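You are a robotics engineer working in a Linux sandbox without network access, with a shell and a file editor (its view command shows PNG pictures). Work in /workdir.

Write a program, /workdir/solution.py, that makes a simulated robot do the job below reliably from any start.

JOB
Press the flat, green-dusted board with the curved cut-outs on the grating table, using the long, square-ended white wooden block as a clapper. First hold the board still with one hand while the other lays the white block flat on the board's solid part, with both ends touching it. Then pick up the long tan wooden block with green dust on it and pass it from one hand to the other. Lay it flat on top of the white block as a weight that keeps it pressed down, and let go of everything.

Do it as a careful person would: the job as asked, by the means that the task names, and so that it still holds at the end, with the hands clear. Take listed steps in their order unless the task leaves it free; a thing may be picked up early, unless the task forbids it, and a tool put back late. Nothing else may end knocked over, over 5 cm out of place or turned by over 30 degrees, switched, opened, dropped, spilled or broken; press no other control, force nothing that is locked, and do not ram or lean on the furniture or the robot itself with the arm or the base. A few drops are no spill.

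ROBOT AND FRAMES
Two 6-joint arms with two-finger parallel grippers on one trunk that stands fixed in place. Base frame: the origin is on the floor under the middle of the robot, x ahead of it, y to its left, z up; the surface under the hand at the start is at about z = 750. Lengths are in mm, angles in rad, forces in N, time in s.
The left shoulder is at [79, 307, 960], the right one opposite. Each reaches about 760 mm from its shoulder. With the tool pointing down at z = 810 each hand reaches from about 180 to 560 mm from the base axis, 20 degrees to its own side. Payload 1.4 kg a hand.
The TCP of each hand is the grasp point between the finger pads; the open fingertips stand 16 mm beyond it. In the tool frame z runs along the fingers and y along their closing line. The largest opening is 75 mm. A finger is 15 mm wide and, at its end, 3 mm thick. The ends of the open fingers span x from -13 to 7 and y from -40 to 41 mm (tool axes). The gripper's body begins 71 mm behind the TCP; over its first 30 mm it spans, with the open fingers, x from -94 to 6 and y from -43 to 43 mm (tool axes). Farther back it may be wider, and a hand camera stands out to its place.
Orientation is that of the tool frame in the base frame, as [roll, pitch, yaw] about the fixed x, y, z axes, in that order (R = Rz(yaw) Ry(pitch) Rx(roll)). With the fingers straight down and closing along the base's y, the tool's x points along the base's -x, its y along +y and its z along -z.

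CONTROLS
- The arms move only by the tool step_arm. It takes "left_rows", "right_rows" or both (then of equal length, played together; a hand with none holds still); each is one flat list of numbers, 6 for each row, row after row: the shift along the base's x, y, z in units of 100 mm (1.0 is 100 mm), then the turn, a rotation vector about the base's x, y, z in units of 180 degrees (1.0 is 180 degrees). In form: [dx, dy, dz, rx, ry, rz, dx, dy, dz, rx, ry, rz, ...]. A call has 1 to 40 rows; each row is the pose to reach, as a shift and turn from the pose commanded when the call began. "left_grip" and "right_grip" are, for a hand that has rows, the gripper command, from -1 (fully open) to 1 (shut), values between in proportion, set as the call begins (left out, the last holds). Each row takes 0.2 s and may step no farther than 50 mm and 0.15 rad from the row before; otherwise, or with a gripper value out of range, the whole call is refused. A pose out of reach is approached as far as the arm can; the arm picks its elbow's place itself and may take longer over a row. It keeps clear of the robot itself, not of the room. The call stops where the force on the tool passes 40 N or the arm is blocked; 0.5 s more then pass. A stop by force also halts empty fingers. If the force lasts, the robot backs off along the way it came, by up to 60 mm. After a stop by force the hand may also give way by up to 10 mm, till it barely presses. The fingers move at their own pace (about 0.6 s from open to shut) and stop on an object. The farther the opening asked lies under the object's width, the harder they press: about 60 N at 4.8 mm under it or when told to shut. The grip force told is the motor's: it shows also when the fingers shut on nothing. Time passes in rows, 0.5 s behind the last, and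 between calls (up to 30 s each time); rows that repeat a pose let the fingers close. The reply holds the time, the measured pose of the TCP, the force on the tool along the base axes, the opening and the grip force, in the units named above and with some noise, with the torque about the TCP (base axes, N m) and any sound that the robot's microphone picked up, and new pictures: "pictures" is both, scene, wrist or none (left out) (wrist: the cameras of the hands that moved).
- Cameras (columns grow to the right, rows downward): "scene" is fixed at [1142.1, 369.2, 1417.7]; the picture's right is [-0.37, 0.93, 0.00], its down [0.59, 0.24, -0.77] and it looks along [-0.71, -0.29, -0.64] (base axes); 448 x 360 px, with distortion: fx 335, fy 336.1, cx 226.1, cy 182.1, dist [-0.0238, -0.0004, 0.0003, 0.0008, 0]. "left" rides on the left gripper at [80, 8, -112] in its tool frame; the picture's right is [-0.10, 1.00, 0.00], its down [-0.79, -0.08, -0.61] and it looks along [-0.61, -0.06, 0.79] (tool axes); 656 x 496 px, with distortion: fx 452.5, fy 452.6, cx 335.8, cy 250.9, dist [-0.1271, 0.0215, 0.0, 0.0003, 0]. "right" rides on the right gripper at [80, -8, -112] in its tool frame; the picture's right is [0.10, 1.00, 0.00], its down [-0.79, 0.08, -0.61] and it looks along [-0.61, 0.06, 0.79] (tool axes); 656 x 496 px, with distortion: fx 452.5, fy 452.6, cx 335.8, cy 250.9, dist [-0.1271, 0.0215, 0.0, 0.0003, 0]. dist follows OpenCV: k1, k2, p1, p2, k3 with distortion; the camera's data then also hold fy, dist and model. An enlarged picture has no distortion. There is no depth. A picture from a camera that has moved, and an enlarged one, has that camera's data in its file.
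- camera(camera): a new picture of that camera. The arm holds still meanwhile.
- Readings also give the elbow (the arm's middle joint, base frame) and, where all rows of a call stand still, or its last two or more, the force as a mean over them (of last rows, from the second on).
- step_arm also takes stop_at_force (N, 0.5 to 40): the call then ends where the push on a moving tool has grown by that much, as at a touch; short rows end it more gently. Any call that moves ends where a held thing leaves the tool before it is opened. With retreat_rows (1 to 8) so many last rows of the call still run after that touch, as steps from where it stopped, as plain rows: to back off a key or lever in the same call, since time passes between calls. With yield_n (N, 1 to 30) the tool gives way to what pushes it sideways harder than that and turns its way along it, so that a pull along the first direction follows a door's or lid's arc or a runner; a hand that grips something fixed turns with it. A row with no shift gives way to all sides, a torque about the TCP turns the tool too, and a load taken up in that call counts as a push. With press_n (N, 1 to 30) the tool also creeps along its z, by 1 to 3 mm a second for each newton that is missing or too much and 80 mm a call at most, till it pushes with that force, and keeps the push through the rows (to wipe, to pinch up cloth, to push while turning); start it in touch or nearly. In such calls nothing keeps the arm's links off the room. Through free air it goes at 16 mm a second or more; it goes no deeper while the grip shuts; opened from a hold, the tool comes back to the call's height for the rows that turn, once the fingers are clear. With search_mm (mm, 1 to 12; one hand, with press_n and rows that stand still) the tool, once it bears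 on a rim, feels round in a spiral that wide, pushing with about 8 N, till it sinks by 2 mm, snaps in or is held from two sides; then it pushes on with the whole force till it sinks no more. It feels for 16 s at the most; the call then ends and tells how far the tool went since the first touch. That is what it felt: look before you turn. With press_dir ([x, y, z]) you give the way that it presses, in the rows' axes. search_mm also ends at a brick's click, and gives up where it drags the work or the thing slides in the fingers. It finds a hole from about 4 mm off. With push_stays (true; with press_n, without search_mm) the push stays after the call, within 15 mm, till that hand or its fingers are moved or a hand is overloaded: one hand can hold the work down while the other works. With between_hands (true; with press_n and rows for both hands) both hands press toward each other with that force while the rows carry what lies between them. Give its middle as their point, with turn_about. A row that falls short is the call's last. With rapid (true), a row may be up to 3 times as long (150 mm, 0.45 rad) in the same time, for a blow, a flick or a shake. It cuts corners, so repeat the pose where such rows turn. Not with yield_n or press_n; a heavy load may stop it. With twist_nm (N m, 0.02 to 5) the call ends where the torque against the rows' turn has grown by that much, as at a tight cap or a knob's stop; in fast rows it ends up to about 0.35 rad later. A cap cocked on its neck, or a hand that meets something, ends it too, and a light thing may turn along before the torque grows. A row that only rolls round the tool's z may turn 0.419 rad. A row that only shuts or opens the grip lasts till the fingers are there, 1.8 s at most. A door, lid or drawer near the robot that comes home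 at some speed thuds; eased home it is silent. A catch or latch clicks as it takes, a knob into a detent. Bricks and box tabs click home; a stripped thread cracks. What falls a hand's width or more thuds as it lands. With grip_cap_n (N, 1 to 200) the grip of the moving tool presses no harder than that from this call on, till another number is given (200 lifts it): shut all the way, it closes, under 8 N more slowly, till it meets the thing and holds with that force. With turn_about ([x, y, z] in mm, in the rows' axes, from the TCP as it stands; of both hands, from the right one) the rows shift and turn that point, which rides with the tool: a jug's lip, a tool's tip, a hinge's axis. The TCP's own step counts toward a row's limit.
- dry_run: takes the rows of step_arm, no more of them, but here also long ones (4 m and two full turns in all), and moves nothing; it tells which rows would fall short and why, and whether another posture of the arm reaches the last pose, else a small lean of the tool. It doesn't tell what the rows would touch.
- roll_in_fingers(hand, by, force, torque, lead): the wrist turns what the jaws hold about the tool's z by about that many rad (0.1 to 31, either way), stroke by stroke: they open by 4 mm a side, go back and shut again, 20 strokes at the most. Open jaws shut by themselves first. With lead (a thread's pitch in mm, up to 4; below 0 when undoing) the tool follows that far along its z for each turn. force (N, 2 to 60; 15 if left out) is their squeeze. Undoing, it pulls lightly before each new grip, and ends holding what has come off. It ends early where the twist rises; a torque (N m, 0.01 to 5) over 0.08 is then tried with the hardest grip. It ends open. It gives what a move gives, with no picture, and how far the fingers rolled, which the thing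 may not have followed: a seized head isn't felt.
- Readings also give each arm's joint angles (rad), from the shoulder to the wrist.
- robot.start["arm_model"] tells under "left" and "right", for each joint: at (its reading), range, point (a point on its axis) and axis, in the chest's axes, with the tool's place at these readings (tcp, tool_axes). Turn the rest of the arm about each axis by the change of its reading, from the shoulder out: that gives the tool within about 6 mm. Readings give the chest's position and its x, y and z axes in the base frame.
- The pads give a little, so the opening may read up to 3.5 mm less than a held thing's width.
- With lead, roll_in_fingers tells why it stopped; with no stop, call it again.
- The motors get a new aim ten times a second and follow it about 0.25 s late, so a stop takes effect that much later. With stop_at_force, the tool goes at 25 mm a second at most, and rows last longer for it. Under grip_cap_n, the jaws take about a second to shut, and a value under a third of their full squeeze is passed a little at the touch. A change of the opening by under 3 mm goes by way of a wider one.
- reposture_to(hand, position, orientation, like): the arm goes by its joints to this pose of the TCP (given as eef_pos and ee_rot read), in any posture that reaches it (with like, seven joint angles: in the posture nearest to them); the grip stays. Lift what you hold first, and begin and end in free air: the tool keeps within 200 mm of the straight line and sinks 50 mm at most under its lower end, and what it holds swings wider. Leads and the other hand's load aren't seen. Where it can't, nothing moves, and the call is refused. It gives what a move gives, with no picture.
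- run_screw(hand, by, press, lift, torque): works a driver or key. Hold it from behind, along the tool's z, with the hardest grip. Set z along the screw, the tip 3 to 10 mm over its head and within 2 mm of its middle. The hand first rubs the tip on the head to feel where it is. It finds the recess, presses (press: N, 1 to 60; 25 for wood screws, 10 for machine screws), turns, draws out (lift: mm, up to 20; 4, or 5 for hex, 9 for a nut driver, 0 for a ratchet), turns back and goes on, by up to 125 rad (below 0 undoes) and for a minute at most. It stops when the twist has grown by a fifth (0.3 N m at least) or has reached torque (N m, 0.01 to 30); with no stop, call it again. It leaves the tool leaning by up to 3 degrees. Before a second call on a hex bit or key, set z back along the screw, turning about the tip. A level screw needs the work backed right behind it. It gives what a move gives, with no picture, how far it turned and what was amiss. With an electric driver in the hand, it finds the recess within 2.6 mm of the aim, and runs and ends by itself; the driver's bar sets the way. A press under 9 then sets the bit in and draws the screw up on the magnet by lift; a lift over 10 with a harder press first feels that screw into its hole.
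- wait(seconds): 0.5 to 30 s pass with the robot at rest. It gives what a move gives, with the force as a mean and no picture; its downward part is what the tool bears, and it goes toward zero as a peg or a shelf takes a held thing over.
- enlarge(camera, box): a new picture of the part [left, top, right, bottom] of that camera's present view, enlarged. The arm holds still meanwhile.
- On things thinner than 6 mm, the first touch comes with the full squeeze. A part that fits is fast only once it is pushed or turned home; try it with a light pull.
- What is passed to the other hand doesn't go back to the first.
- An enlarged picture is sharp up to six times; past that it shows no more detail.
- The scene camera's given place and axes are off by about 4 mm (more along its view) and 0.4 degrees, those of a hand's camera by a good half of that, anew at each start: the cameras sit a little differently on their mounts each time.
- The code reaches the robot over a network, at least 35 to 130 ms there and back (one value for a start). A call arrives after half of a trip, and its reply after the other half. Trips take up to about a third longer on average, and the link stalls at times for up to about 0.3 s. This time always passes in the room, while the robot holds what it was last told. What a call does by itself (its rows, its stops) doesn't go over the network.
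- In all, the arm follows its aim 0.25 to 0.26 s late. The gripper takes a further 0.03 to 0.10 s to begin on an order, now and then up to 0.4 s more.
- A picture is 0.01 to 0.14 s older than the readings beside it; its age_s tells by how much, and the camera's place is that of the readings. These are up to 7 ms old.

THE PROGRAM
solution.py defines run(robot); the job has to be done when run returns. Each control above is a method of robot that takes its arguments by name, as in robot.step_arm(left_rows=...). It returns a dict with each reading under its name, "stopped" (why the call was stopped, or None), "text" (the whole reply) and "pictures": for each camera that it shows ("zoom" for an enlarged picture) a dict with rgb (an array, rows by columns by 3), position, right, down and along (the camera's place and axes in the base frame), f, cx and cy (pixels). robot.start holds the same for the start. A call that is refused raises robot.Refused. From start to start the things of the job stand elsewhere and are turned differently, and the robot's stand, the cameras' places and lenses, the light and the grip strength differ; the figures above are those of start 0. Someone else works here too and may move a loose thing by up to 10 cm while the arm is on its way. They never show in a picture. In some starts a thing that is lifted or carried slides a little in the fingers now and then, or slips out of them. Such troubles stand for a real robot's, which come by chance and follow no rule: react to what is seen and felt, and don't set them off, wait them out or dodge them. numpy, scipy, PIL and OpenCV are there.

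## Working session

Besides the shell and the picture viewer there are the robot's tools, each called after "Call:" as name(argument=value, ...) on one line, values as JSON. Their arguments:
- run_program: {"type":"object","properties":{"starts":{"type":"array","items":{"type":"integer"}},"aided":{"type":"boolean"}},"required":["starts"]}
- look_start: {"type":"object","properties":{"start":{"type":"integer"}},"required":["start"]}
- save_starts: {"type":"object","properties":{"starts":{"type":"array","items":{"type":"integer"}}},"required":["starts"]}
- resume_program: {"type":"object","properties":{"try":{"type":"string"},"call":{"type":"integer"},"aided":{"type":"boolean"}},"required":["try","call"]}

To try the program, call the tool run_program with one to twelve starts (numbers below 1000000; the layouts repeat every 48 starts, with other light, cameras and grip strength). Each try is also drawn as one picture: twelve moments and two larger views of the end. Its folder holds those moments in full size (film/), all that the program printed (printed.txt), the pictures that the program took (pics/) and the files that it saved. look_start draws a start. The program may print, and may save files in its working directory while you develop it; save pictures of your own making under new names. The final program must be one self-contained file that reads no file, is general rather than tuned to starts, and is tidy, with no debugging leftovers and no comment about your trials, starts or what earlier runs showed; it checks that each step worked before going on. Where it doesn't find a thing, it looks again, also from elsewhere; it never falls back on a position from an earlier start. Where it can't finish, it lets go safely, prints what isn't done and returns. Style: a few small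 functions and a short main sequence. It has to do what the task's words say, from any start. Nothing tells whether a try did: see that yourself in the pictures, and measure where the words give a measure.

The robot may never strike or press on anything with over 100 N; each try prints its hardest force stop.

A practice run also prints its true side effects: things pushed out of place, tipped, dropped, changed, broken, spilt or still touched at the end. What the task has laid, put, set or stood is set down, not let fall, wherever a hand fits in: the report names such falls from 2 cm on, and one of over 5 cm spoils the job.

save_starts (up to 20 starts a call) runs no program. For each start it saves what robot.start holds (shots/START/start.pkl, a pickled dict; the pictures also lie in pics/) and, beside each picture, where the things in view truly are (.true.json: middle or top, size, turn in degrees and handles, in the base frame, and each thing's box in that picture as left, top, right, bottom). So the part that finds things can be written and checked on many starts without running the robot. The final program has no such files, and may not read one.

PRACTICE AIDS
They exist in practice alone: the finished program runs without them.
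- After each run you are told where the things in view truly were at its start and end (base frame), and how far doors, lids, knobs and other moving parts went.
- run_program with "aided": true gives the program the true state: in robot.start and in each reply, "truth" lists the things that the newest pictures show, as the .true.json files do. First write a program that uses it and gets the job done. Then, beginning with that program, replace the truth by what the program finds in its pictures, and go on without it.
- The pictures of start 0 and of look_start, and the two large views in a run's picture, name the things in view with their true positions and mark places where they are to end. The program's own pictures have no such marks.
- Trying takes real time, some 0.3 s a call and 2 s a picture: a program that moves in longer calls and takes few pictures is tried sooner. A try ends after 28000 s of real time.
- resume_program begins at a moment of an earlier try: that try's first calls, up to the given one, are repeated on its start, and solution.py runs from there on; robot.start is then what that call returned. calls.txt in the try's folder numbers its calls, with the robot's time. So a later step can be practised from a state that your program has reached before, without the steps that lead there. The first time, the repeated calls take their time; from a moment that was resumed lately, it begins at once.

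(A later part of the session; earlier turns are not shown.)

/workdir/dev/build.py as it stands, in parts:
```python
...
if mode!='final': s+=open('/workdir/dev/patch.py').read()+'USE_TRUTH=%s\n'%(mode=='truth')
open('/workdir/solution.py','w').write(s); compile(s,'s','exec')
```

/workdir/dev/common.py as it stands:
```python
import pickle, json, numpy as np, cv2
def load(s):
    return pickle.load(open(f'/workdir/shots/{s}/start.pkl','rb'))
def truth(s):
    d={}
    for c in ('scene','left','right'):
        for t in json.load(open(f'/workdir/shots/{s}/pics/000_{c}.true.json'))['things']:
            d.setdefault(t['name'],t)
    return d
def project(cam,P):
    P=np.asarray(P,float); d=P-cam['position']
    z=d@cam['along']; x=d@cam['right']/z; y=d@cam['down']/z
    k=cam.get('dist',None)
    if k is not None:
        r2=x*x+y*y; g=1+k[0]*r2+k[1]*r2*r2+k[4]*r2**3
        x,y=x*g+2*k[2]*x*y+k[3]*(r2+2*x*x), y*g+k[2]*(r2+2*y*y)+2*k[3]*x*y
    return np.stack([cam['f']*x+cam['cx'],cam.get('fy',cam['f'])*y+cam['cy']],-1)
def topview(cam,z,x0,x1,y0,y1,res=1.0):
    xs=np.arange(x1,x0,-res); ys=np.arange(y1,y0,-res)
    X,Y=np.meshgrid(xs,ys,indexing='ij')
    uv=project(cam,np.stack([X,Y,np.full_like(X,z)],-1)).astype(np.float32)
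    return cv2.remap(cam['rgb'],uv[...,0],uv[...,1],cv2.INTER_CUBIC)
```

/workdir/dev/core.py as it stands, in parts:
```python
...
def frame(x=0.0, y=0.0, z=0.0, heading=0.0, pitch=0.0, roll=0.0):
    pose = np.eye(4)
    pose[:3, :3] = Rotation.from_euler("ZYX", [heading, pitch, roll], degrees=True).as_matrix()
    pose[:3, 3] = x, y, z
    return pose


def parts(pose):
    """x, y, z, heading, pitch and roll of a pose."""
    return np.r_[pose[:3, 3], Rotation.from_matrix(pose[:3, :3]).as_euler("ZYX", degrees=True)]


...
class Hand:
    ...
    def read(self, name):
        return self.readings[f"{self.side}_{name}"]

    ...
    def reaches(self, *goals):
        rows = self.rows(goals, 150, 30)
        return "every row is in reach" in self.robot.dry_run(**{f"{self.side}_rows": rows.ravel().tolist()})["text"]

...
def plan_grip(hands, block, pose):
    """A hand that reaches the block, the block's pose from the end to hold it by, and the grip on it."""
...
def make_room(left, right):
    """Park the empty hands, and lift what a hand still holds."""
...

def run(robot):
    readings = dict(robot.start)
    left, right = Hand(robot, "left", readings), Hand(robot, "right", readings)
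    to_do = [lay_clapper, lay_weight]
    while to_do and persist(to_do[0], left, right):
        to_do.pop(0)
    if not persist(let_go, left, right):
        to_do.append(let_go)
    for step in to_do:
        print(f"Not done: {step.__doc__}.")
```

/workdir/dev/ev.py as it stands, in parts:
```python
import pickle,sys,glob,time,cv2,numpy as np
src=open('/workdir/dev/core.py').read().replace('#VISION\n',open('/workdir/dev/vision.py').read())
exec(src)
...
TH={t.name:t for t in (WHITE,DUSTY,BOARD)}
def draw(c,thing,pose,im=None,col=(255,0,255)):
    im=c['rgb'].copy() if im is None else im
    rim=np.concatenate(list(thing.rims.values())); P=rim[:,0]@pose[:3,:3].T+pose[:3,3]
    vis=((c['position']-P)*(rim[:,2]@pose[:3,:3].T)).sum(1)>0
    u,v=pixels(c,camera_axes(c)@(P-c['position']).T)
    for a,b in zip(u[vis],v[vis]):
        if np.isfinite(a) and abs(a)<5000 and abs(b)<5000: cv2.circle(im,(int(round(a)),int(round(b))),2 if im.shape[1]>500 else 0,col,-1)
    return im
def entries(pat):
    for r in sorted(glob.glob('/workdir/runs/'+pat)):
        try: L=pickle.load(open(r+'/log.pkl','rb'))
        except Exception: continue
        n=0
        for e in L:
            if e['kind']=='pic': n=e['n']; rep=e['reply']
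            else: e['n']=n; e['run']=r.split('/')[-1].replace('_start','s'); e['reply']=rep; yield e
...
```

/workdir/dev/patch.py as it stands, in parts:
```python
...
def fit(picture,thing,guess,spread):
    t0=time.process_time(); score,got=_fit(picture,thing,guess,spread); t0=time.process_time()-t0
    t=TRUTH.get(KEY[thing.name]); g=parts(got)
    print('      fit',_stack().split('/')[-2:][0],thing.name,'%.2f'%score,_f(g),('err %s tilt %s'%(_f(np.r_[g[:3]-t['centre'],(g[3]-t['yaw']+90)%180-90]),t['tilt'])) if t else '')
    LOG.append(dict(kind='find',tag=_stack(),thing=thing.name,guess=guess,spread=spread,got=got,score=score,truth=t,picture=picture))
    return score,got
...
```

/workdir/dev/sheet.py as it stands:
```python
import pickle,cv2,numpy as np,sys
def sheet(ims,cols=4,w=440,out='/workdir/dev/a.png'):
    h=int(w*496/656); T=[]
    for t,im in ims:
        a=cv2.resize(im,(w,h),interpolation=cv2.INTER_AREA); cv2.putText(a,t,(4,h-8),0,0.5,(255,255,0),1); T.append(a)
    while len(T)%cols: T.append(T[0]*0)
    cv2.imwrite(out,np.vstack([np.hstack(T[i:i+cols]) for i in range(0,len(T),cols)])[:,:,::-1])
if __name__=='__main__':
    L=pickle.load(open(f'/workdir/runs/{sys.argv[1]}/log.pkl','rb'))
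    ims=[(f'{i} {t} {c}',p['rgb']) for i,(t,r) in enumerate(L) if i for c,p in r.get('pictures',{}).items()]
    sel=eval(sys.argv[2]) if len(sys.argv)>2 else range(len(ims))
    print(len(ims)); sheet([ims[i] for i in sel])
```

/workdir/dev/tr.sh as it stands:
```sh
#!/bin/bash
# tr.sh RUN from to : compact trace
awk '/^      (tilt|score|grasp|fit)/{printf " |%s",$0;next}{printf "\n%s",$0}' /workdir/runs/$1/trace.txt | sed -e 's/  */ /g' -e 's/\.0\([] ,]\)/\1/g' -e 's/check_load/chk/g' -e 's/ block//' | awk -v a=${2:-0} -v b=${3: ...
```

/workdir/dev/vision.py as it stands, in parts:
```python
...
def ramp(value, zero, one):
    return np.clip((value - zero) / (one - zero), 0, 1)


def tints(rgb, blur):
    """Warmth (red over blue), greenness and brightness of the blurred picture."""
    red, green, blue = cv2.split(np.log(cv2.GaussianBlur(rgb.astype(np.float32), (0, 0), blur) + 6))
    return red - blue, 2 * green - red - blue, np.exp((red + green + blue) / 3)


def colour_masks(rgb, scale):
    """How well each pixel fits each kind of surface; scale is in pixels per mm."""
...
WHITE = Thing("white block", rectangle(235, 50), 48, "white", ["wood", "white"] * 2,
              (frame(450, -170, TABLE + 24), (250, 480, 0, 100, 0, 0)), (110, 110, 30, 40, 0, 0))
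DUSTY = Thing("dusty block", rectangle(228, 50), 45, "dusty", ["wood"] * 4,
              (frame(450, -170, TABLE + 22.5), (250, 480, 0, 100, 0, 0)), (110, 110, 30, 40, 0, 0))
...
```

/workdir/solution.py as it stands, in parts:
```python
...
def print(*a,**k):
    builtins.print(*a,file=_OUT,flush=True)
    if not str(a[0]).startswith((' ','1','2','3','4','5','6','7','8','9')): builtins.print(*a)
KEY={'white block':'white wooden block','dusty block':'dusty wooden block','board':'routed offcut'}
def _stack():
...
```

```bash
cd /workdir/dev && cat > t3.py <<'E'
from ev import *
ims=[]
for e in entries('014_start13'):
    if e['tag'].startswith('pick') and e['n']<60 and e['n'] in (16,20,34,36):
        ims.append(('%s %d %.2f'%(e['run'],e['n'],e['score']),draw(e['picture'],TH[e['thing']],e['got'])))
sheet(ims,2,656)
E
python3 t3.py
python3 - <<'E'
import sys; sys.path.insert(0,'/workdir/dev')
from common import *
L=[]
for s in range(48):
    t=truth(s); L.append([s]+[(t[k]['centre'][0],t[k]['centre'][1],t[k]['yaw']) for k in ('white wooden block','dusty wooden block')])
s=open('/workdir/dev/core.py').read().replace('#VISION\n',open('/workdir/dev/vision.py').read())
s+='''
LAY=%r
def run(robot):
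    readings = dict(robot.start)
    left, right = Hand(robot, "left", readings), Hand(robot, "right", readings)
    make_room(left,right)
    for x in (520,545,571,600,630):
        out=[]
        for z in (778,840,900):
            out.append(next((t for t in range(0,40,2) if right.reaches(frame(x,-314,z,0,-t)@frame(heading=85))),None))
        print('x',x,out)
    for s,w,d in LAY:
        if d[0]<450: continue
        print(s,d,end=' ')
        try: plan_grip([right],DUSTY,frame(d[0],d[1],772.5,d[2]))
        except Trouble: print('NONE')
    print(robot.start['arm_model']['right'])
'''%L
open('/workdir/solution.py','w').write(s)
E
```

```text
(no output)
```

View /workdir/dev/a.png

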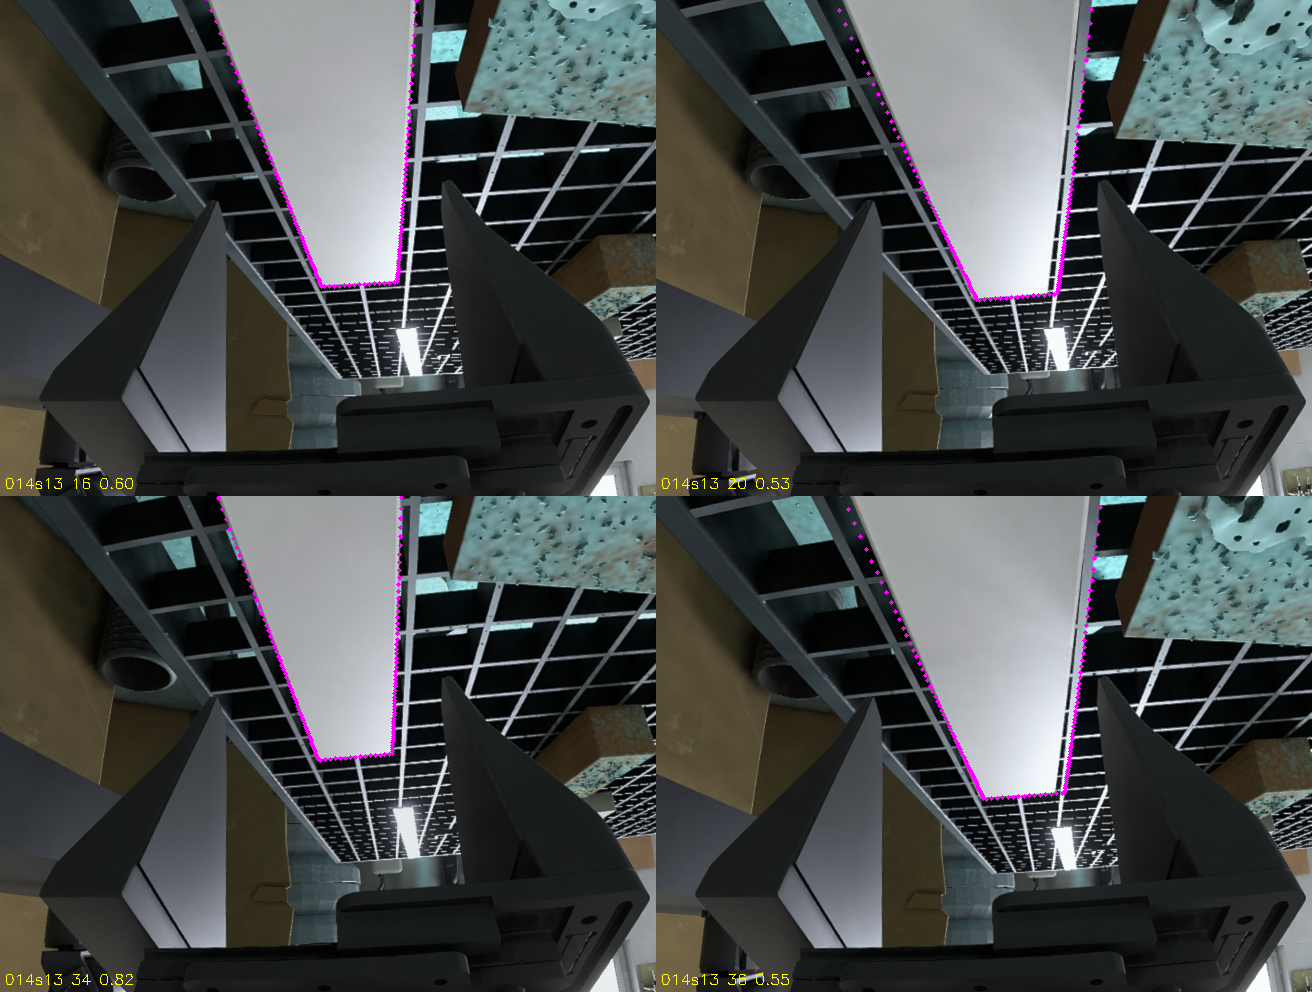

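Call:
run_program(starts=[13], aided=true)

```text
start 13: the program ran to its end; ended at 9 s after 71 calls; force stops 0; side effects: none; picture: runs/015_start13/film.png
truly, at the start (base frame, mm): routed offcut middle [705.0, 107.0, 761.0], turned 180.0 degrees; white wooden block middle [367.0, -23.0, 774.0], turned 89.0 degrees; dusty wooden block middle [571.0, -314.0, 772.0], turned 85.0 degrees; thin wooden sliver middle [598.0, 33.0, 767.0], turned 102.0 degrees
truly, at the end (base frame, mm): routed offcut middle [705.0, 107.0, 761.0], turned 180.0 degrees; white wooden block middle [367.0, -23.0, 774.0], turned 89.0 degrees; dusty wooden block middle [571.0, -314.0, 772.0], turned 85.0 degrees; wood file middle [605.0, -598.0, 765.0], turned -81.0 degrees; medium hex key middle [524.0, -680.0, 754.0], turned -174.0 degrees; steel rule middle [428.0, -722.0, 751.0], turned 94.0 degrees
x 520 [0, 0, 0]
x 545 [0, 0, 0]
x 571 [0, 0, 4]
x 600 [4, 6, 10]
x 630 [12, 14, 18]
8 (531.0, -338.0, 1.0) dusty block right [ 476. -339.  776.    1.  -28.    0.]
13 (571.0, -314.0, 85.0) NONE
15 (506.0, -346.0, 36.0) dusty block right [ 462. -378.  776.   36.  -28.    0.]
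18 (556.0, -345.0, -50.0) dusty block right [ 521. -303.  776.  -50.  -28.   -0.]
19 (483.0, -281.0, -29.0) dusty block right [ 435. -254.  776.  -29.  -28.    0.]
24 (467.0, -291.0, -168.0) dusty block right [ 413. -302.  776.   12.  -28.   -0.]
26 (469.0, -284.0, -147.0) dusty block right [ 423. -314.  776.   33.  -28.   -0.]
29 (495.0, -318.0, 46.0) dusty block right [ 457. -358.  776.   46.  -28.    0.]
32 (472.0, -384.0, -41.0) dusty block right [ 430. -348.  776.  -41.  -28.    0.]
41 (531.0, -325.0, 171.0) dusty block right [ 477. -316.  776.   -9.  -28.   -0.]
44 (456.0, -332.0, -133.0) dusty block right [ 418. -372.  776.   47.  -28.    0.]
{'at': [0.53075, 0.24993, 0.0, 1.62316, 1.26606, 1.57603, 0.52657], 'range': [[-2.58309, 3.01942], [-1.53589, 2.05949], [0.0, 0.0], [0.03491, 3.05433], [-1.53589, 1.53589], [0.03491, 3.10669], [-2.05949, 2.05949]], 'point': [[60.0, -300.0, -40.9], [77.2, -289.9, 0.0], [77.2, -289.9, 0.0], [133.5, -256.8, 255.8], [350.7, -129.4, 240.2], [384.9, -109.3, 166.3], [351.0, -129.4, 130.9]], 'axis': [[0.0, 0.0, 1.0], [-0.5062, 0.8624, 0.0], [0.0, 0.0, 0.0], [-0.5062, 0.8624, 0.0], [-0.5062, 0.8624, 0.0], [-0.8624, -0.5062, -0.0025], [0.0048, -0.0032, -1.0]], 'slides': [False, False, False, False, False, False, False], 'tcp': [307.6, -130.0, -0.3], 'tool_axes': [[-1.0, -0.0042, -0.0048], [-0.0042, 1.0, -0.0032], [0.0048, -0.0032, -1.0]]}
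```

```bash
cd /workdir/dev && cat > t3.py <<'E'
from ev import *
ims=[]
for e in entries('014_start13'):
    if e['tag'].startswith('pick') and e['n']<60 and e['n'] in (16,20):
        p=e['picture']; sc=p['f']/norm(e['guess'][:3,3]-p['position']); m=colour_masks(p['rgb'],sc)
        w,g,l=tints(p['rgb'],.7)
        print([(round(float(w[v,u]),2),round(float(g[v,u]),2),int(l[v,u])) for u,v in ((300,30),(330,150),(360,270),(428,100),(420,200))])
        ims.append(('%d'%e['n'],p['rgb'])); ims.append(('white',np.dstack([m['white']*255]*3).astype(np.uint8)))
        t=e['truth']; print(fit(p,WHITE,frame(367,-26,769,-91),(3,3,3,1,0,0))[0], e['score'])
sheet(ims,2,656)
E
python3 t3.py
```

```text
[(-0.02, 0.02, 171), (-0.04, 0.01, 187), (-0.05, 0.0, 229), (-0.27, 0.07, 33), (-0.14, 0.01, 91)]
0.6047399994125939 0.6040597786580709
[(-0.03, 0.02, 173), (-0.04, 0.0, 187), (-0.05, -0.0, 241), (-0.3, 0.36, 11), (-0.44, -0.05, 12)]
0.3112133724588743 0.5292897618802866
```

View /workdir/dev/a.png

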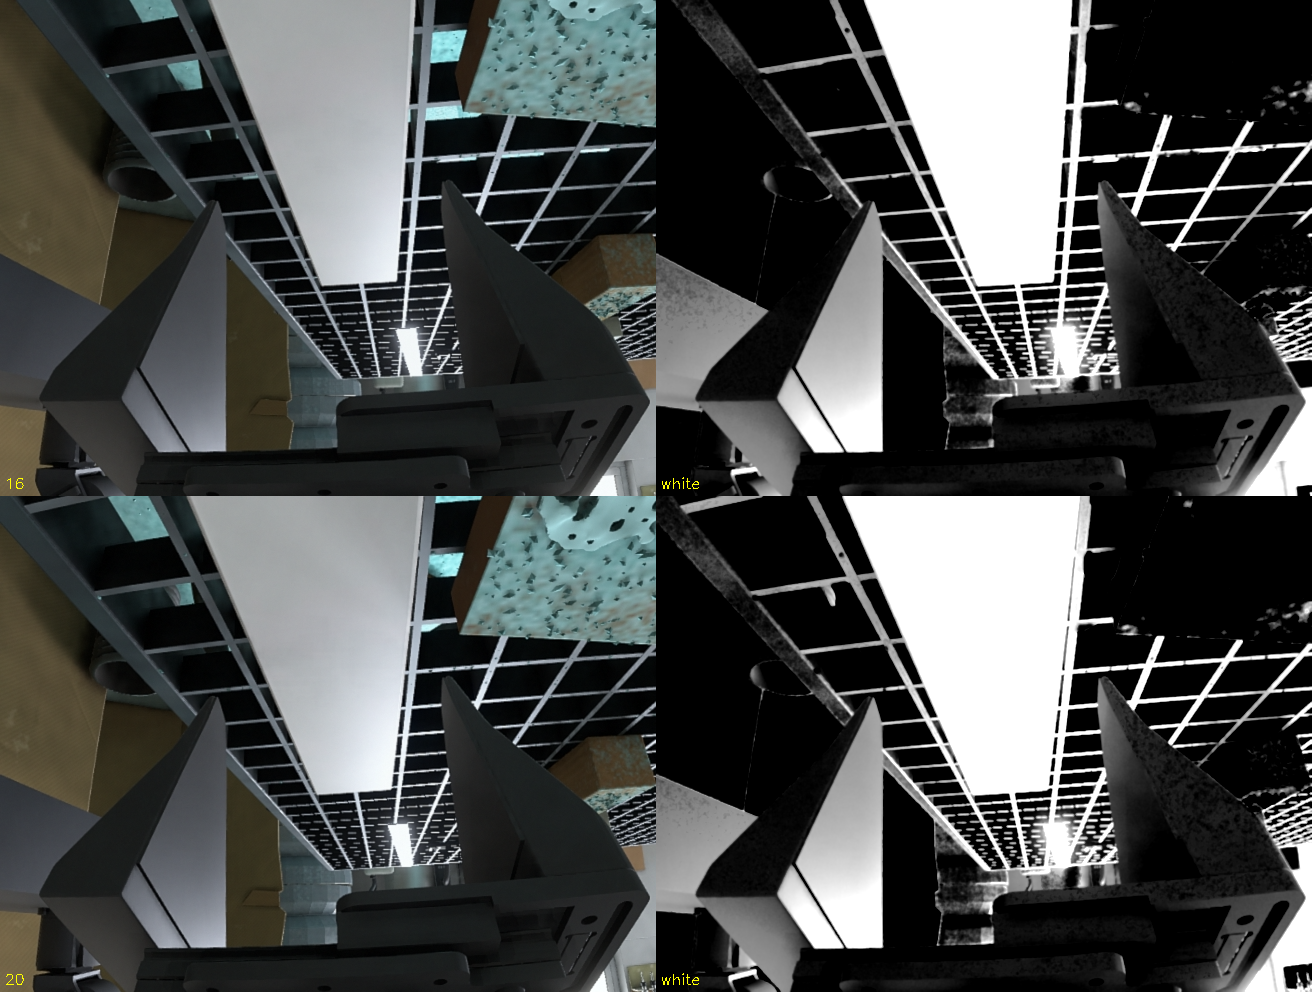

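```bash
cd /workdir/dev && cat > t4.py <<'E'
from ev import *
import ev
base=ev.colour_masks
def variant(k,graded):
    def cm(rgb,scale):
        m=base(rgb,scale)
        if graded:
            warm,green,light=tints(rgb,0.7)
            m['white']=ramp(light,25,graded)*ramp(green, 0.18, 0.09) * ramp(warm, 0.4, 0.22) * ramp(warm, -0.25, -0.13)
        if k:
            n=2*int(k*scale/2)+1
            m['white']=cv2.morphologyEx(m['white'],cv2.MORPH_OPEN,np.ones((n,n),np.uint8))
        return m
    return cm
V=[(0,0),(6,0),(0,200),(6,200)]
for e in entries(sys.argv[1]):
    if e['thing']!='white block' or not eval(sys.argv[2],dict(t=e['tag'],n=e['n'],r=e['run'])): continue
    t=e['truth']; out=[]
    for v in V:
        ev.colour_masks=variant(*v); sc,p=fit(e['picture'],WHITE,e['guess'],e['spread']); p=parts(p)
        out.append('%.2f %3.0f %3.0f %3.0f %4.1f'%(sc,*(p[:3]-t['centre']),(p[3]-t['yaw']+90)%180-90))
    print(e['run'],str(e['n']).rjust(3),e['tag'][:14].ljust(14),' | '.join(out),flush=True)
E
python3 t4.py '014_start13' "n<21 or 33<n<37 or n>64" > o1.txt & python3 t4.py '014_start18' "True" > o2.txt; wait; cat o1.txt o2.txt
```

```text
014s13  10 locate         0.41   9  -7   0  0.1 | 0.41   9  -7   0  0.1 | 0.30  10  -7   0 -0.1 | 0.30  10  -7   0 -0.1
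014s13  14 pick/confirm   0.96  -0  -1  -5  0.1 | 1.00  -0  -1  -5  0.1 | 0.96  -0  -4  -7  0.1 | 0.98  -0  -4  -7  0.1
014s13  16 pick/confirm   0.60   0  -3  -5  0.1 | 0.98   0  -3  -5  0.1 | 0.73   0  -5  -6  0.1 | 0.94   0  -5  -6  0.1
014s13  20 pick/confirm   0.53   3  16   2  1.2 | 0.89  -0  -6  -4  0.2 | 0.40  -0  -6  -5  0.2 | 0.90  -0  -6  -5  0.2
014s13  34 pick/confirm   0.82   0  -2  -5  0.1 | 1.00   0  -2  -5  0.1 | 0.84   0  -5  -6  0.1 | 0.93   0  -3  -6  0.1
014s13  36 pick/confirm   0.55   3  16   1  1.1 | 0.86   0  -4  -5  0.1 | 0.53   3  17   1  1.0 | 0.87   0  -5  -6  0.2
014s13  66 pick/confirm   0.78   0  -2  -5  0.1 | 1.00  -0  -2  -5  0.1 | 0.82  -0  -5  -6  0.2 | 0.93  -0  -5  -6  0.2
014s13  68 pick/confirm   0.30  -1  -6  -5  0.2 | 0.94  -1  -5  -5  0.2 | 0.41  -1  -9  -6  0.2 | 0.91  -1  -6  -5  0.2
014s13  70 pick/confirm   0.76  -1  -2  -5  0.3 | 0.90  -1  -2  -5  0.3 | 0.76  -2  -2  -5  0.2 | 0.84  -2  -2  -5  0.2
014s13  72 pick/take/chec 0.69  -2  -2  -5  0.8 | 0.81  -2  -2  -5  0.8 | 0.69  -2  -2  -5  0.7 | 0.76  -2  -2  -5  0.7
014s13  74 check_load     0.65  -1  -2  -4  0.6 | 0.67  -1  -2  -3  0.7 | 0.62  -1  -1  -4  0.6 | 0.64  -1  -2  -4  0.7
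014s13  86 set_down/check 0.77   5  -0  -7  0.2 | 0.79   5  -0  -7  0.2 | 0.68   5  -0  -7  0.1 | 0.68   5  -0  -7  0.2
014s13  88 set_down/check 0.76   5  -2  -7 -0.2 | 0.78   5  -2  -7 -0.2 | 0.65   5  -2  -7 -0.2 | 0.66   5  -2  -7 -0.2
014s13 100 check_laid/con 0.98   3  -3  -5  0.4 | 1.00   2  -3  -5  0.4 | 0.83   4  -4  -6  0.3 | 0.83   4  -4  -6  0.3
014s18  10 locate         0.48   3   1   0  0.1 | 0.48   3   1   0  0.1 | 0.51   3   0   0 -0.1 | 0.51   3   0   0 -0.1
014s18  18 pick/confirm   0.95  -0  -0  -1 -0.3 | 0.99  -0   0  -1 -0.3 | 0.85   1   4  -4 -0.3 | 0.86   1   4  -4 -0.3
014s18  20 pick/confirm   0.94   1   5  -3 -0.4 | 1.00   1   5  -3 -0.4 | 0.81   1   6  -4 -0.4 | 0.83   1   6  -4 -0.4
014s18  22 pick/confirm   0.85   1   9  -3 -0.3 | 0.92   1   8  -3 -0.3 | 0.64   1   9  -4 -0.3 | 0.65   1   9  -4 -0.3
014s18  24 pick/confirm   0.81  -1   3  -3 -0.4 | 0.83  -1   3  -3 -0.4 | 0.68  -1   4  -3 -0.4 | 0.66  -1   4  -3 -0.4
014s18  26 pick/take/chec 0.74  -1   4  -3 -0.6 | 0.76  -1   4  -3 -0.6 | 0.66  -1   4  -3 -0.6 | 0.64  -1   4  -3 -0.6
014s18  30 pass_over/chec 0.47   0   3  -3  0.1 | 0.46  -0   3  -3  0.2 | 0.41   0   3  -3 -0.0 | 0.40   0   3  -3  0.1
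014s18  32 pass_over/chec 0.46  -1   3  -3  0.1 | 0.46  -0   3  -3 -0.0 | 0.42  -1   3  -3  0.1 | 0.41  -1   3  -3  0.2
014s18  34 pass_over      0.52  -1  -4  -3 -0.2 | 0.73  -1  -3  -2 -0.1 | 0.64  -1  -4  -4 -0.3 | 0.77  -1  -4  -3 -0.2
014s18  36 pass_over      0.69  -1  -3  -3  0.0 | 0.76  -1  -3  -3  0.0 | 0.71  -1  -3  -4 -0.0 | 0.75  -1  -3  -4 -0.0
014s18  42 pass_over/take 0.71  -2  -4  -2 -0.0 | 0.80  -2  -4  -2  0.0 | 0.68  -2  -4  -3 -0.0 | 0.72  -2  -4  -2  0.1
014s18  46 check_load     0.79  -2  -4  -2  0.1 | 0.81  -2  -4  -2  0.1 | 0.79  -2  -4  -2  0.1 | 0.79  -2  -4  -2  0.1
014s18  58 set_down/check 0.82   5  -4  -5  0.3 | 0.85   5  -4  -4  0.3 | 0.78   5  -4  -5  0.2 | 0.79   5  -4  -5  0.3
014s18  60 set_down/check 0.77   4  -4  -5  0.3 | 0.79   4  -4  -5  0.3 | 0.75   4  -4  -6  0.2 | 0.76   4  -4  -6  0.2
014s18  72 check_laid/con 0.99   3  -4  -2 -0.1 | 1.00   3  -4  -2 -0.1 | 0.80   8  -5  -5 -0.1 | 0.80   7  -5  -5 -0.2
014s18 113 confirm        0.49   6  -1 -18 -0.2 | 0.51   5  -1 -18 -0.2 | 0.42   7  -0 -19 -0.2 | 0.42   7  -0 -19 -0.2
```

```bash
cd /workdir/dev && ./tr.sh 014_start18 43 130 250
```

```text
 43 55.5 pass_over/park/release/fingers R p[375.9 -148.3 888.8] F[-1.4 -5 -3] w74.6 0 
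 44 57.1 pass_over/park/move R p[375.6 -158.9 944.6] F[-1.1 0.4 -2.8] w74.7 0 
 45 60.5 pass_over/park/move R p[319.9 -377.3 996.1] F[-5.3 1.4 -2.6] w74.7 0 | tilt [-0.1 -1.3 0.7] 238 | fit chk white 0.79 [364.1 -109.6 877.1 -88.9 -1.7 -1.7] err [-1.9 -3.6 -1.9 0.1] tilt 2 | grasp [-66.6 2.6 6.6 -0. -30.5 0.1]
 47 65 carry/move L p[566.7 245.1 891.1] F[-11 0.7 -4.6] w49.5 53 
 48 66.2 hold_board/fingers R p[320.2 -378.4 995.9] F[-1.3 1 -0.8] w0 39 
 49 69.2 hold_board/move R p[495.9 -86 948.3] F[-2.1 -0.1 0.7] w0 39 ['right hand out of reach, approached as far as the arm can: row 11 (row 11: joint 4 at its end (1 is at the shoulder); short by 17 mm and 0.017 rad)'] | tilt [ 0.8 -2.1 0.1] 173 | 
 51 71.7 hold_board/move R p[525.2 -36.5 833.5] F[7.2 4 1.5] w0 40 | tilt [ 0.4 -1. 0.3] 368 | fit hold_board board 0.53 [739 63.2 761.4 -0.7 0 0] err [2 6.2 0.4 -0.7] tilt 0
 53 74.6 hold_board/settle R p[525.8 -37 806.7] F[4.6 2.4 0.9] w0 39 
 54 77.2 hold_board/bear_down R p[526.9 -35.7 787.6] F[-1.3 -0.9 8] w0 39 
 55 79.8 hold_board/bear_down R p[528.8 -34.2 787] F[-4.7 -2.2 10] w0 40 | tilt [ 0.4 -1. 0.3] 250 | fit hold_board board 0.58 [734.7 52.6 760.2 -2.3 0 0] err [-2.3 -4.4 -0.8 -2.3] tilt 0
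 57 83.1 set_down/carry/move L p[594.4 197.4 843.7] F[-9.3 2.1 -3.2] w49.5 53 | tilt [-0.4 -1.1 0.5] 22 | fit set_down white 0.82 [659.8 186 835.5 -6.7 1.3 0.4] err [4.8 -4 -4.5 0.3] tilt 2 | grasp [-66.4 3.8 6.7 -0.2 -30.9 0.4]
 59 85.7 set_down/carry/move L p[602.5 194.8 818.7] F[5 0 -0.9] w49.5 53 | tilt [-0.4 -1.2 0.7] 17 | fit set_down white 0.77 [667.8 183.9 812.6 -6.7 -0.9 0.2] err [3.8 -4.1 -5.4 0.3] tilt 0 | grasp [-66. 3.3 7.2 -0.2 -30.9 0.2]
 61 88 set_down/settle L p[592 196.3 805.4] F[2.5 -1 -3.1] w49.5 53 
 62 89 set_down/settle L p[592.5 195.2 805.6] F[0.5 -0.8 -2.8] w49.5 53 
 63 89.8 set_down/settle L p[592.1 195.2 805.9] F[0.5 -0.3 -5] w49.5 53 
 64 90.7 set_down/settle L p[592.6 195 809.2] F[4.6 -0.7 -4.8] w49.5 53 
 65 93.3 set_down/bear_down L p[598.4 193.1 801.6] F[-5.2 1.9 0.2] w49.5 53 
 66 95.9 set_down/bear_down L p[598.9 193.9 796.1] F[-1.9 0.8 5] w49.5 53 
 67 98.5 set_down/bear_down L p[599 193.5 796.1] F[-0.2 -0.1 4.2] w49.5 53 
 68 99.5 set_down/release/fingers L p[613 190.6 800.7] F[-0.2 0.4 1.9] w74.8 0 
 69 101.3 set_down/move L p[611.3 191.2 861.5] F[-0.3 -0.3 -2.4] w74.8 0 
 70 102.5 set_down/move L p[582.8 194.8 916.3] F[0.5 -0.5 0.3] w74.8 0 ["left hand out of reach, approached as far as the arm can: row 3 (row 3: the arm can't take that pose from this posture; short by 19 mm and 0.105 rad)"] | tilt [-0.5 -4.7 1.2] 25
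white off [ 1.9 -3.2 9.4 -0. ]
 73 108.9 make_room/park/move R p[494.2 -54.6 849.7] F[-0.2 -0.3 -1.8] w0 39 
 74 111.9 make_room/park/move R p[321.6 -376.8 996.4] F[-1.7 1 -2.3] w0 40 
 75 113.1 make_room/park/move L p[577.6 195.2 930.3] F[-1.3 0.1 -1.9] w74.8 0 
 76 115.7 make_room/park/move L p[323.4 376.8 998.9] F[4.8 0.8 1.7] w74.8 0 | fit locate dusty 0.67 [555.8 -345.1 772.5 -49.7 0 0] err [-0.2 -0.1 0.5 0.3] tilt 0
dusty right [ 520. -303. 776. -50. -28. 0.]
 79 118.7 pick/release/fingers R p[322.1 -376.9 997.9] F[1.5 0.3 -2] w75 0 
 80 120.9 pick/move R p[518.4 -305 932.1] F[-12.1 -2.2 -3] w75 0 | tilt [ 0.2 -1.2 0.3] 557 | fit pick dusty 0.79 [557.8 -343.7 774.2 -49.9 0 0] err [1.8 1.3 2.2 0.1] tilt 0
 82 123.8 pick/move R p[523.4 -300.6 836] F[4.7 -0.2 0.6] w75 0 | tilt [ 0.4 -0.8 0.2] 802 | fit pick dusty 0.84 [560.2 -347.1 771.7 -50 0 0] err [4.2 -2.1 -0.3 -0] tilt 0
 84 126.6 pick/settle R p[524 -303.1 824.1] F[4.3 0.6 -0.3] w75 0 | tilt [ 0.3 -0.7 0.3] 814 | fit pick dusty 0.81 [558.1 -347.1 771.8 -50.2 0 0] err [2.1 -2.1 -0.2 -0.2] tilt 0
 86 131 pick/settle R p[526.3 -303.7 785.5] F[-0.3 1.2 1.6] w75 0 
 87 132 pick/settle R p[521.6 -306.3 773.2] F[-1 1.2 0.5] w75 0 
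 88 132.8 pick/settle R p[521.6 -305.6 774] F[-4.3 -0.6 0.4] w75 0 | tilt [ 0.4 -0.8 0.4] 525 | fit pick dusty 0.73 [558.2 -346.4 770.8 -50 0 0] err [2.2 -1.4 -1.2 -0] tilt 0
 90 135.6 pick/take/fingers R p[522.6 -305.4 774.9] F[-2 -0.5 1.3] w49.6 53 | tilt [ 0.3 -0.7 0.3] 578 | fit take dusty 0.79 [558.2 -347 771.2 -50.2 -0.7 -0.1] err [2.2 -2 -1.8 -0.2] tilt 0 | grasp [-54.7 -0.7 4.4 -0.2 -27.2 0. ]
 92 138.7 pick/lift/carry/move R p[512.1 -304.1 880.3] F[-5.9 0.8 -5] w49.6 53 
 93 139.6 pass_over/release/fingers L p[321.8 377.1 998.6] F[2.2 -0.4 1.3] w74.8 0 
 94 144.2 pass_over/carry/move R p[375.6 -154.9 899] F[-7.1 -1.6 -3.5] w49.6 53 | tilt [ 0.6 -2.1 -0.3] 149 | fit pass_over dusty 0.67 [375.6 -98.9 894.4 88.6 -0.3 1.8] err [-0.4 4.1 -1.6 -0.4] tilt 2 | grasp [-56. -1.2 4.9 -0.2 -27.6 -0.2]
 96 146.2 pass_over/carry/move R p[373.3 -143.4 891.2] F[2.4 0.2 -0.9] w49.6 53 | tilt [ 0.7 -1.7 -0.2] 139 | fit pass_over dusty 0.69 [371.2 -87.2 887.2 90.6 -0.7 1] err [-0.8 3.8 -1.8 -0.4] tilt 1 | grasp [-56.1 -1.4 4.7 -0.2 -27.5 -0.3]
 98 151.1 pass_over/move L p[369.4 25.1 940.7] F[-2.4 2.2 -0.5] w74.8 0 | tilt [-0.3 -1.7 0.9] 566 | fit pass_over dusty 0.73 [371.8 -95.1 885.6 -88.9 -0.7 -0.4] err [-0.2 -4.1 -3.4 0.1] tilt 1
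100 154 pass_over/move L p[372.4 -14.2 913.4] F[1.9 -0.6 3] w74.8 0 | tilt [-0.3 -1.4 0.7] 324 | fit pass_over dusty 0.61 [370.3 -93.9 885.2 -89 -0.7 -2.1] err [-1.7 -2.9 -2.8 -0] tilt 1
102 157.7 pass_over/settle L p[365.9 -39.1 886.3] F[-2.4 4.9 0.8] w74.9 0 
103 158.6 pass_over/settle L p[367 -41.3 885.7] F[-5.4 7 -0.2] w74.7 1 
104 159.6 pass_over/settle L p[368.3 -42.5 885.9] F[-6.5 8.1 -0.8] w74.7 0 
105 160.4 pass_over/settle L p[368.4 -42.7 886.2] F[-0.2 4.4 1.3] w75 0 
106 161.9 pass_over/take/fingers L p[372.4 -44.6 886.7] F[0.4 3.9 0.9] w49.6 53 | tilt [ 0.1 -1.6 0.9] 364 | fit take dusty 0.52 [370.3 -104.8 882.9 -89.4 -2.1 -1.9] err [-1.7 -3.8 -2.1 0.6] tilt 2 | grasp [-60. 2.5 6.1 -0.2 -31.4 0.9]
108 164.7 pass_over/park/release/fingers R p[378.6 -151.6 889.4] F[3.2 -3.3 -2.6] w75 0 
109 166.3 pass_over/park/move R p[374.4 -166.2 944.6] F[-0.1 1 -1.8] w74.7 0 
110 169.7 pass_over/park/move R p[319.8 -377.9 995.6] F[-0.6 0.5 -2.5] w74.7 0 | tilt [ 0. -1.4 0.9] 382 | fit chk dusty 0.55 [368.1 -108.2 879.5 -88.8 -2.3 -3] err [-1.9 -4.2 -1.5 0.2] tilt 3 | grasp [-60.1 2.5 6. -0.2 -31.2 1. ]
112 174.2 carry/move L p[532 67.3 917.8] F[5.6 -3.5 -1.3] w49.6 53 ["left hand out of reach, approached as far as the arm can: row 12 (row 12: the arm can't take that pose from this posture; short by 6 mm and 0.035 rad)"] | tilt [-2.3 -3.4 0. ] 70 | 
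114 178 set_down/carry/move L p[604.7 190.4 889.3] F[12.9 -2.5 0.3] w49.6 53 | tilt [-0.4 -1.6 0.5] 64 | fit set_down dusty 0.52 [662.9 181.5 875.1 -5.8 7.1 1.8] err [4.9 -2.5 -2.9 0.2] tilt 9 | grasp [-60.1 3.2 6.7 0.2 -36.3 0.3]
116 180.2 set_down/carry/move L p[601.3 192.4 852.6] F[9.7 -2.4 -1.5] w49.6 53 | tilt [-0.5 -0.9 0.1] 35 | fit set_down dusty 0.46 [659.7 181.7 844.5 -6.9 1 0.1] err [5.7 -2.3 -3.5 0.1] tilt 2 | grasp [-59.4 3.6 7. 0.4 -36.2 0. ]
118 182.2 set_down/settle L p[597.5 193.9 856.1] F[7 -2.4 -2.8] w49.6 53 
119 184.8 set_down/bear_down L p[605.5 193.1 848.5] F[-0.1 -0.7 1.1] w49.6 54 
120 187.4 set_down/bear_down L p[605.8 193 848.2] F[3 -1 3] w49.6 52 
121 189.2 set_down/release/fingers L p[605.2 192.1 848.4] F[0.3 0.1 0] w74.9 0 
122 191 set_down/move L p[611.5 192.4 912.4] F[-2.1 -0.3 -4.6] w74.9 0 
123 192.2 set_down/move L p[589.3 194.7 951.9] F[3.3 -0.8 0.3] w74.9 0 ["left hand out of reach, approached as far as the arm can: row 3 (row 3: the arm can't take that pose from this posture; short by 12 mm and 0.07 rad)"] | tilt [-1.1 -4.8 0.9] 219
dusty off [ -4.9 -0.9 -16.1 0.3]
125 194.9 make_room/park/move R p[320.5 -378.4 995.8] F[-2.6 0.4 -1.7] w74.7 0 
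126 195.7 make_room/park/move R p[320.5 -380.2 990.6] F[-1.5 1.1 -1.3] w74.7 0 
127 196.8 make_room/park/move L p[590.2 194.6 950.6] F[3.9 -0.4 0.2] w74.9 0 
128 199.4 make_room/park/move L p[322.6 377.6 995.1] F[5.9 0.2 3] w74.9 0 
```

```bash
cd /workdir/dev && for r in 014_start4 014_start5 014_start18; do echo == $r; ./tr.sh $r 0 999 300 | grep -E "pass_over/(settle|take|park/rel|carry)" | sed -e 's/| tilt \[[^]]*\] [0-9]*//' -e 's/| fit [a-z_]* //' | cut -c1-200; done
```

```text
== 014_start4
 29 34.4 pass_over/carry/move R p[359 -189.6 898.6] F[2.9 0.4 0.8] w0.1 40 ['stopped in row 8 (right hand): the held thing left the tool; the commanded pose is now the measured one']
 59 69.7 pass_over/carry/move R p[379.4 -144.6 892.5] F[-8.2 -2.2 -2.9] w49.8 53  white 0.76 [378.4 -94.1 883.8 89.5 4.4 1.2] err [0.4 10.9 -0.2 -0.5] tilt 5 | grasp [-51. -1.4 4.9 0.1 -25.5 -0.1]
 61 71.4 pass_over/carry/move R p[370.5 -138.1 884.7] F[6.2 2.8 -2.5] w49.8 54  white 0.60 [369.2 -87.7 879.6 90.4 0.8 1.6] err [1.2 10.3 1.6 -0.6] tilt 3 | grasp [-50.5 -0.8 4.5 0.2 -25.5 0.2]
 67 81.1 pass_over/settle L p[374.7 -41.7 875.5] F[-2.2 5.2 1.6] w75 0 
 68 81.9 pass_over/settle L p[375.3 -43 874.7] F[-6.8 9.8 0.8] w75 0 
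 69 83.5 pass_over/take/fingers L p[375.3 -43.9 874] F[-1.4 5.7 0.9] w49.7 53  white 0.67 [376.9 -107.7 870 -88.6 -2.2 -2.3] err [7.9 -0.7 -7 0.4] tilt 3 | grasp [-63.6 -0.3 6.4 0.1 -34.5 -0.1]
 71 85.3 pass_over/park/release/fingers R p[375 -146.6 884.8] F[1.6 -3.3 -4.4] w74.9 0 
122 169.8 pass_over/carry/move R p[380.4 -152.9 899.8] F[-2.7 0.2 -4.9] w49.8 52  dusty 0.63 [379.5 -100.5 891.9 89.7 1.2 0.7] err [0.5 10.5 1.9 -0.3] tilt 2 | grasp [-52.5 -1.1 6.8 0.1 -27.7 0.1]
124 171.7 pass_over/carry/move R p[371.8 -142.6 888] F[5.3 0.4 -3.1] w49.8 53  dusty 0.69 [369.5 -89.7 880 90.9 1 0.9] err [-0.5 12.3 2 -0.1] tilt 2 | grasp [-53.1 -1.3 7. 0.3 -27.7 -0.5]
130 183.8 pass_over/settle L p[374 -43.4 872.8] F[-7.1 10.2 -0.1] w74.5 0 
131 184.8 pass_over/settle L p[375.5 -45.9 872.6] F[1.1 5.2 1.8] w74.5 0 
132 185.5 pass_over/settle L p[375.1 -47.4 872.2] F[-2.2 8.7 2.3] w74.5 0 
133 186.3 pass_over/settle L p[376.2 -49.6 871.1] F[-4.2 11.4 1.7] w74.5 0 
134 187.8 pass_over/take/fingers L p[378.3 -52.4 871.4] F[-1.7 8.3 2.7] w49.8 53  dusty 0.58 [379.8 -118.5 866.9 -88.8 -4.9 -0.4] err [7.8 -1.5 -6.1 0.2] tilt 4 | grasp [-65.5 -0.2 10.1 -0.4 -30.9 1.3
136 189.9 pass_over/park/release/fingers R p[378.3 -156.8 885.8] F[3.6 -4.9 -3.1] w74.5 0 
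== 014_start5
 33 38 pass_over/carry/move R p[370 -139.3 891.8] F[-7 -3 -4.2] w49.7 51  white 0.76 [368.8 -88 888.3 89.5 -0.7 2.3] err [-1.2 8 1.3 -0.5] tilt 2 | grasp [-51.3 -1.4 4.2 0.2 -8.3 -0.2]
 35 40.3 pass_over/carry/move R p[372.9 -140.4 887] F[5 1.2 -2.4] w49.7 51  white 0.80 [371.6 -89.3 882.6 89.5 -0 0.7] err [-1.4 9.7 2.6 -0.5] tilt 1 | grasp [-51.1 -1.7 4.4 0.2 -8.3 0.1]
 41 50.9 pass_over/settle L p[373.7 -42 889] F[-2.9 2.7 0.6] w75.1 0 
 42 52.4 pass_over/take/fingers L p[375.4 -43.4 890] F[-0.9 1.3 0.8] w49.5 51  white 0.66 [374.6 -108.4 883.6 -90.2 0.4 0.1] err [-0.4 -9.4 3.6 0.8] tilt 1 | grasp [-65.1 0.6 5.9 0.2 -42.8 -0.2]
 44 54.3 pass_over/park/release/fingers R p[374.1 -141 887] F[1.9 1.6 -2] w74.9 0 
 88 133.6 pass_over/carry/move R p[375 -149.8 892.1] F[-6.2 -2.6 -3.2] w49.6 51  dusty 0.70 [373.8 -95 884.9 89.6 3.4 0.4] err [-1.2 9 4.9 -0.4] tilt 4 | grasp [-55.2 -1.6 4. 0.1 -27.4 -0.5]
 90 135.2 pass_over/carry/move R p[373.2 -144.3 887.4] F[3.8 2.1 -2.7] w49.6 51  dusty 0.73 [370.8 -89.6 882.8 90.6 0.7 0.3] err [-0.2 6.4 5.8 -0.4] tilt 1 | grasp [-54.8 -1.8 3.9 -0. -27.4 0.1]
 96 146.7 pass_over/settle L p[369.5 -55.7 883.9] F[-3.7 5 0] w74.9 0 
 97 148.2 pass_over/take/fingers L p[370.2 -56.6 883.2] F[-2.4 3.8 -0.2] w49.7 51  dusty 0.58 [370.7 -110.1 878.9 -89 -1.5 -0.3] err [-0.3 -11.1 2.9 1] tilt 1 | grasp [-53.4 0.4 5.7 -0.2 -33.9 0.2]
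 99 150.6 pass_over/park/release/fingers R p[374.4 -146 887.8] F[3.2 0.8 -1.7] w74.5 0 
== 014_start18
 29 37 pass_over/carry/move R p[374.3 -143.6 892.8] F[-7.5 -1.9 -5.1] w49.9 53  white 0.47 [374.1 -94.7 888 89.1 0.6 -0.8] err [0.1 3.3 -3 0.1] tilt 0 | grasp [-48.9 -1.1 4.2 -0.5 -28.4 0.7]
 31 39.1 pass_over/carry/move R p[371.8 -139.2 889.4] F[2.4 -0.4 -2.6] w49.9 53  white 0.46 [370.3 -90.1 885.1 90.1 0.2 0.6] err [-0.7 2.9 -2.9 0.1] tilt 1 | grasp [-49.1 -1.4 4.1 -0.3 -28.6 0. ]
 37 49.6 pass_over/settle L p[368.2 -35.3 887.6] F[-4.1 6.3 0.4] w74.8 0 
 38 50.5 pass_over/settle L p[367.8 -37.2 886.5] F[-5.1 9 0.4] w74.8 0 
 39 51.3 pass_over/settle L p[368.2 -38 886.2] F[-2.1 8.3 1.5] w74.8 0 
 40 52.1 pass_over/settle L p[368.2 -38.3 886.3] F[-1.8 7.6 1.9] w74.8 0 
 41 53.6 pass_over/take/fingers L p[370.5 -39.8 886.7] F[0.1 6.8 1.2] w49.5 53  white 0.71 [369.3 -106.6 882.6 -89 -2.1 -0.7] err [-1.7 -3.6 -2.4 -0] tilt 2 | grasp [-66.6 2.2 6.6 -0.1 -30.5 0.3]
 43 55.5 pass_over/park/release/fingers R p[375.9 -148.3 888.8] F[-1.4 -5 -3] w74.6 0 
 94 144.2 pass_over/carry/move R p[375.6 -154.9 899] F[-7.1 -1.6 -3.5] w49.6 53  dusty 0.67 [375.6 -98.9 894.4 88.6 -0.3 1.8] err [-0.4 4.1 -1.6 -0.4] tilt 2 | grasp [-56. -1.2 4.9 -0.2 -27.6 -0.2]
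 96 146.2 pass_over/carry/move R p[373.3 -143.4 891.2] F[2.4 0.2 -0.9] w49.6 53  dusty 0.69 [371.2 -87.2 887.2 90.6 -0.7 1] err [-0.8 3.8 -1.8 -0.4] tilt 1 | grasp [-56.1 -1.4 4.7 -0.2 -27.5 -0.3]
102 157.7 pass_over/settle L p[365.9 -39.1 886.3] F[-2.4 4.9 0.8] w74.9 0 
103 158.6 pass_over/settle L p[367 -41.3 885.7] F[-5.4 7 -0.2] w74.7 1 
104 159.6 pass_over/settle L p[368.3 -42.5 885.9] F[-6.5 8.1 -0.8] w74.7 0 
105 160.4 pass_over/settle L p[368.4 -42.7 886.2] F[-0.2 4.4 1.3] w75 0 
106 161.9 pass_over/take/fingers L p[372.4 -44.6 886.7] F[0.4 3.9 0.9] w49.6 53  dusty 0.52 [370.3 -104.8 882.9 -89.4 -2.1 -1.9] err [-1.7 -3.8 -2.1 0.6] tilt 2 | grasp [-60. 2.5 6.1 -0.2 -31.4 0.9]
108 164.7 pass_over/park/release/fingers R p[378.6 -151.6 889.4] F[3.2 -3.3 -2.6] w75 0 
```

```bash
cd /workdir/runs/014_start18 && ls film | head -30; cat /workdir/runs/014_start18/printed.txt | tail -3
```

```text
00_0s.png
01_14s.png
02_31s.png
03_44s.png
04_61s.png
05_77s.png
06_96s.png
07_116s.png
08_131s.png
09_146s.png
10_174s.png
11_199s.png
white block off [ 1.9 -3.2  9.4 -0. ]
dusty block right [ 520. -303.  776.  -50.  -28.    0.]
dusty block off [ -4.9  -0.9 -16.1   0.3]
```

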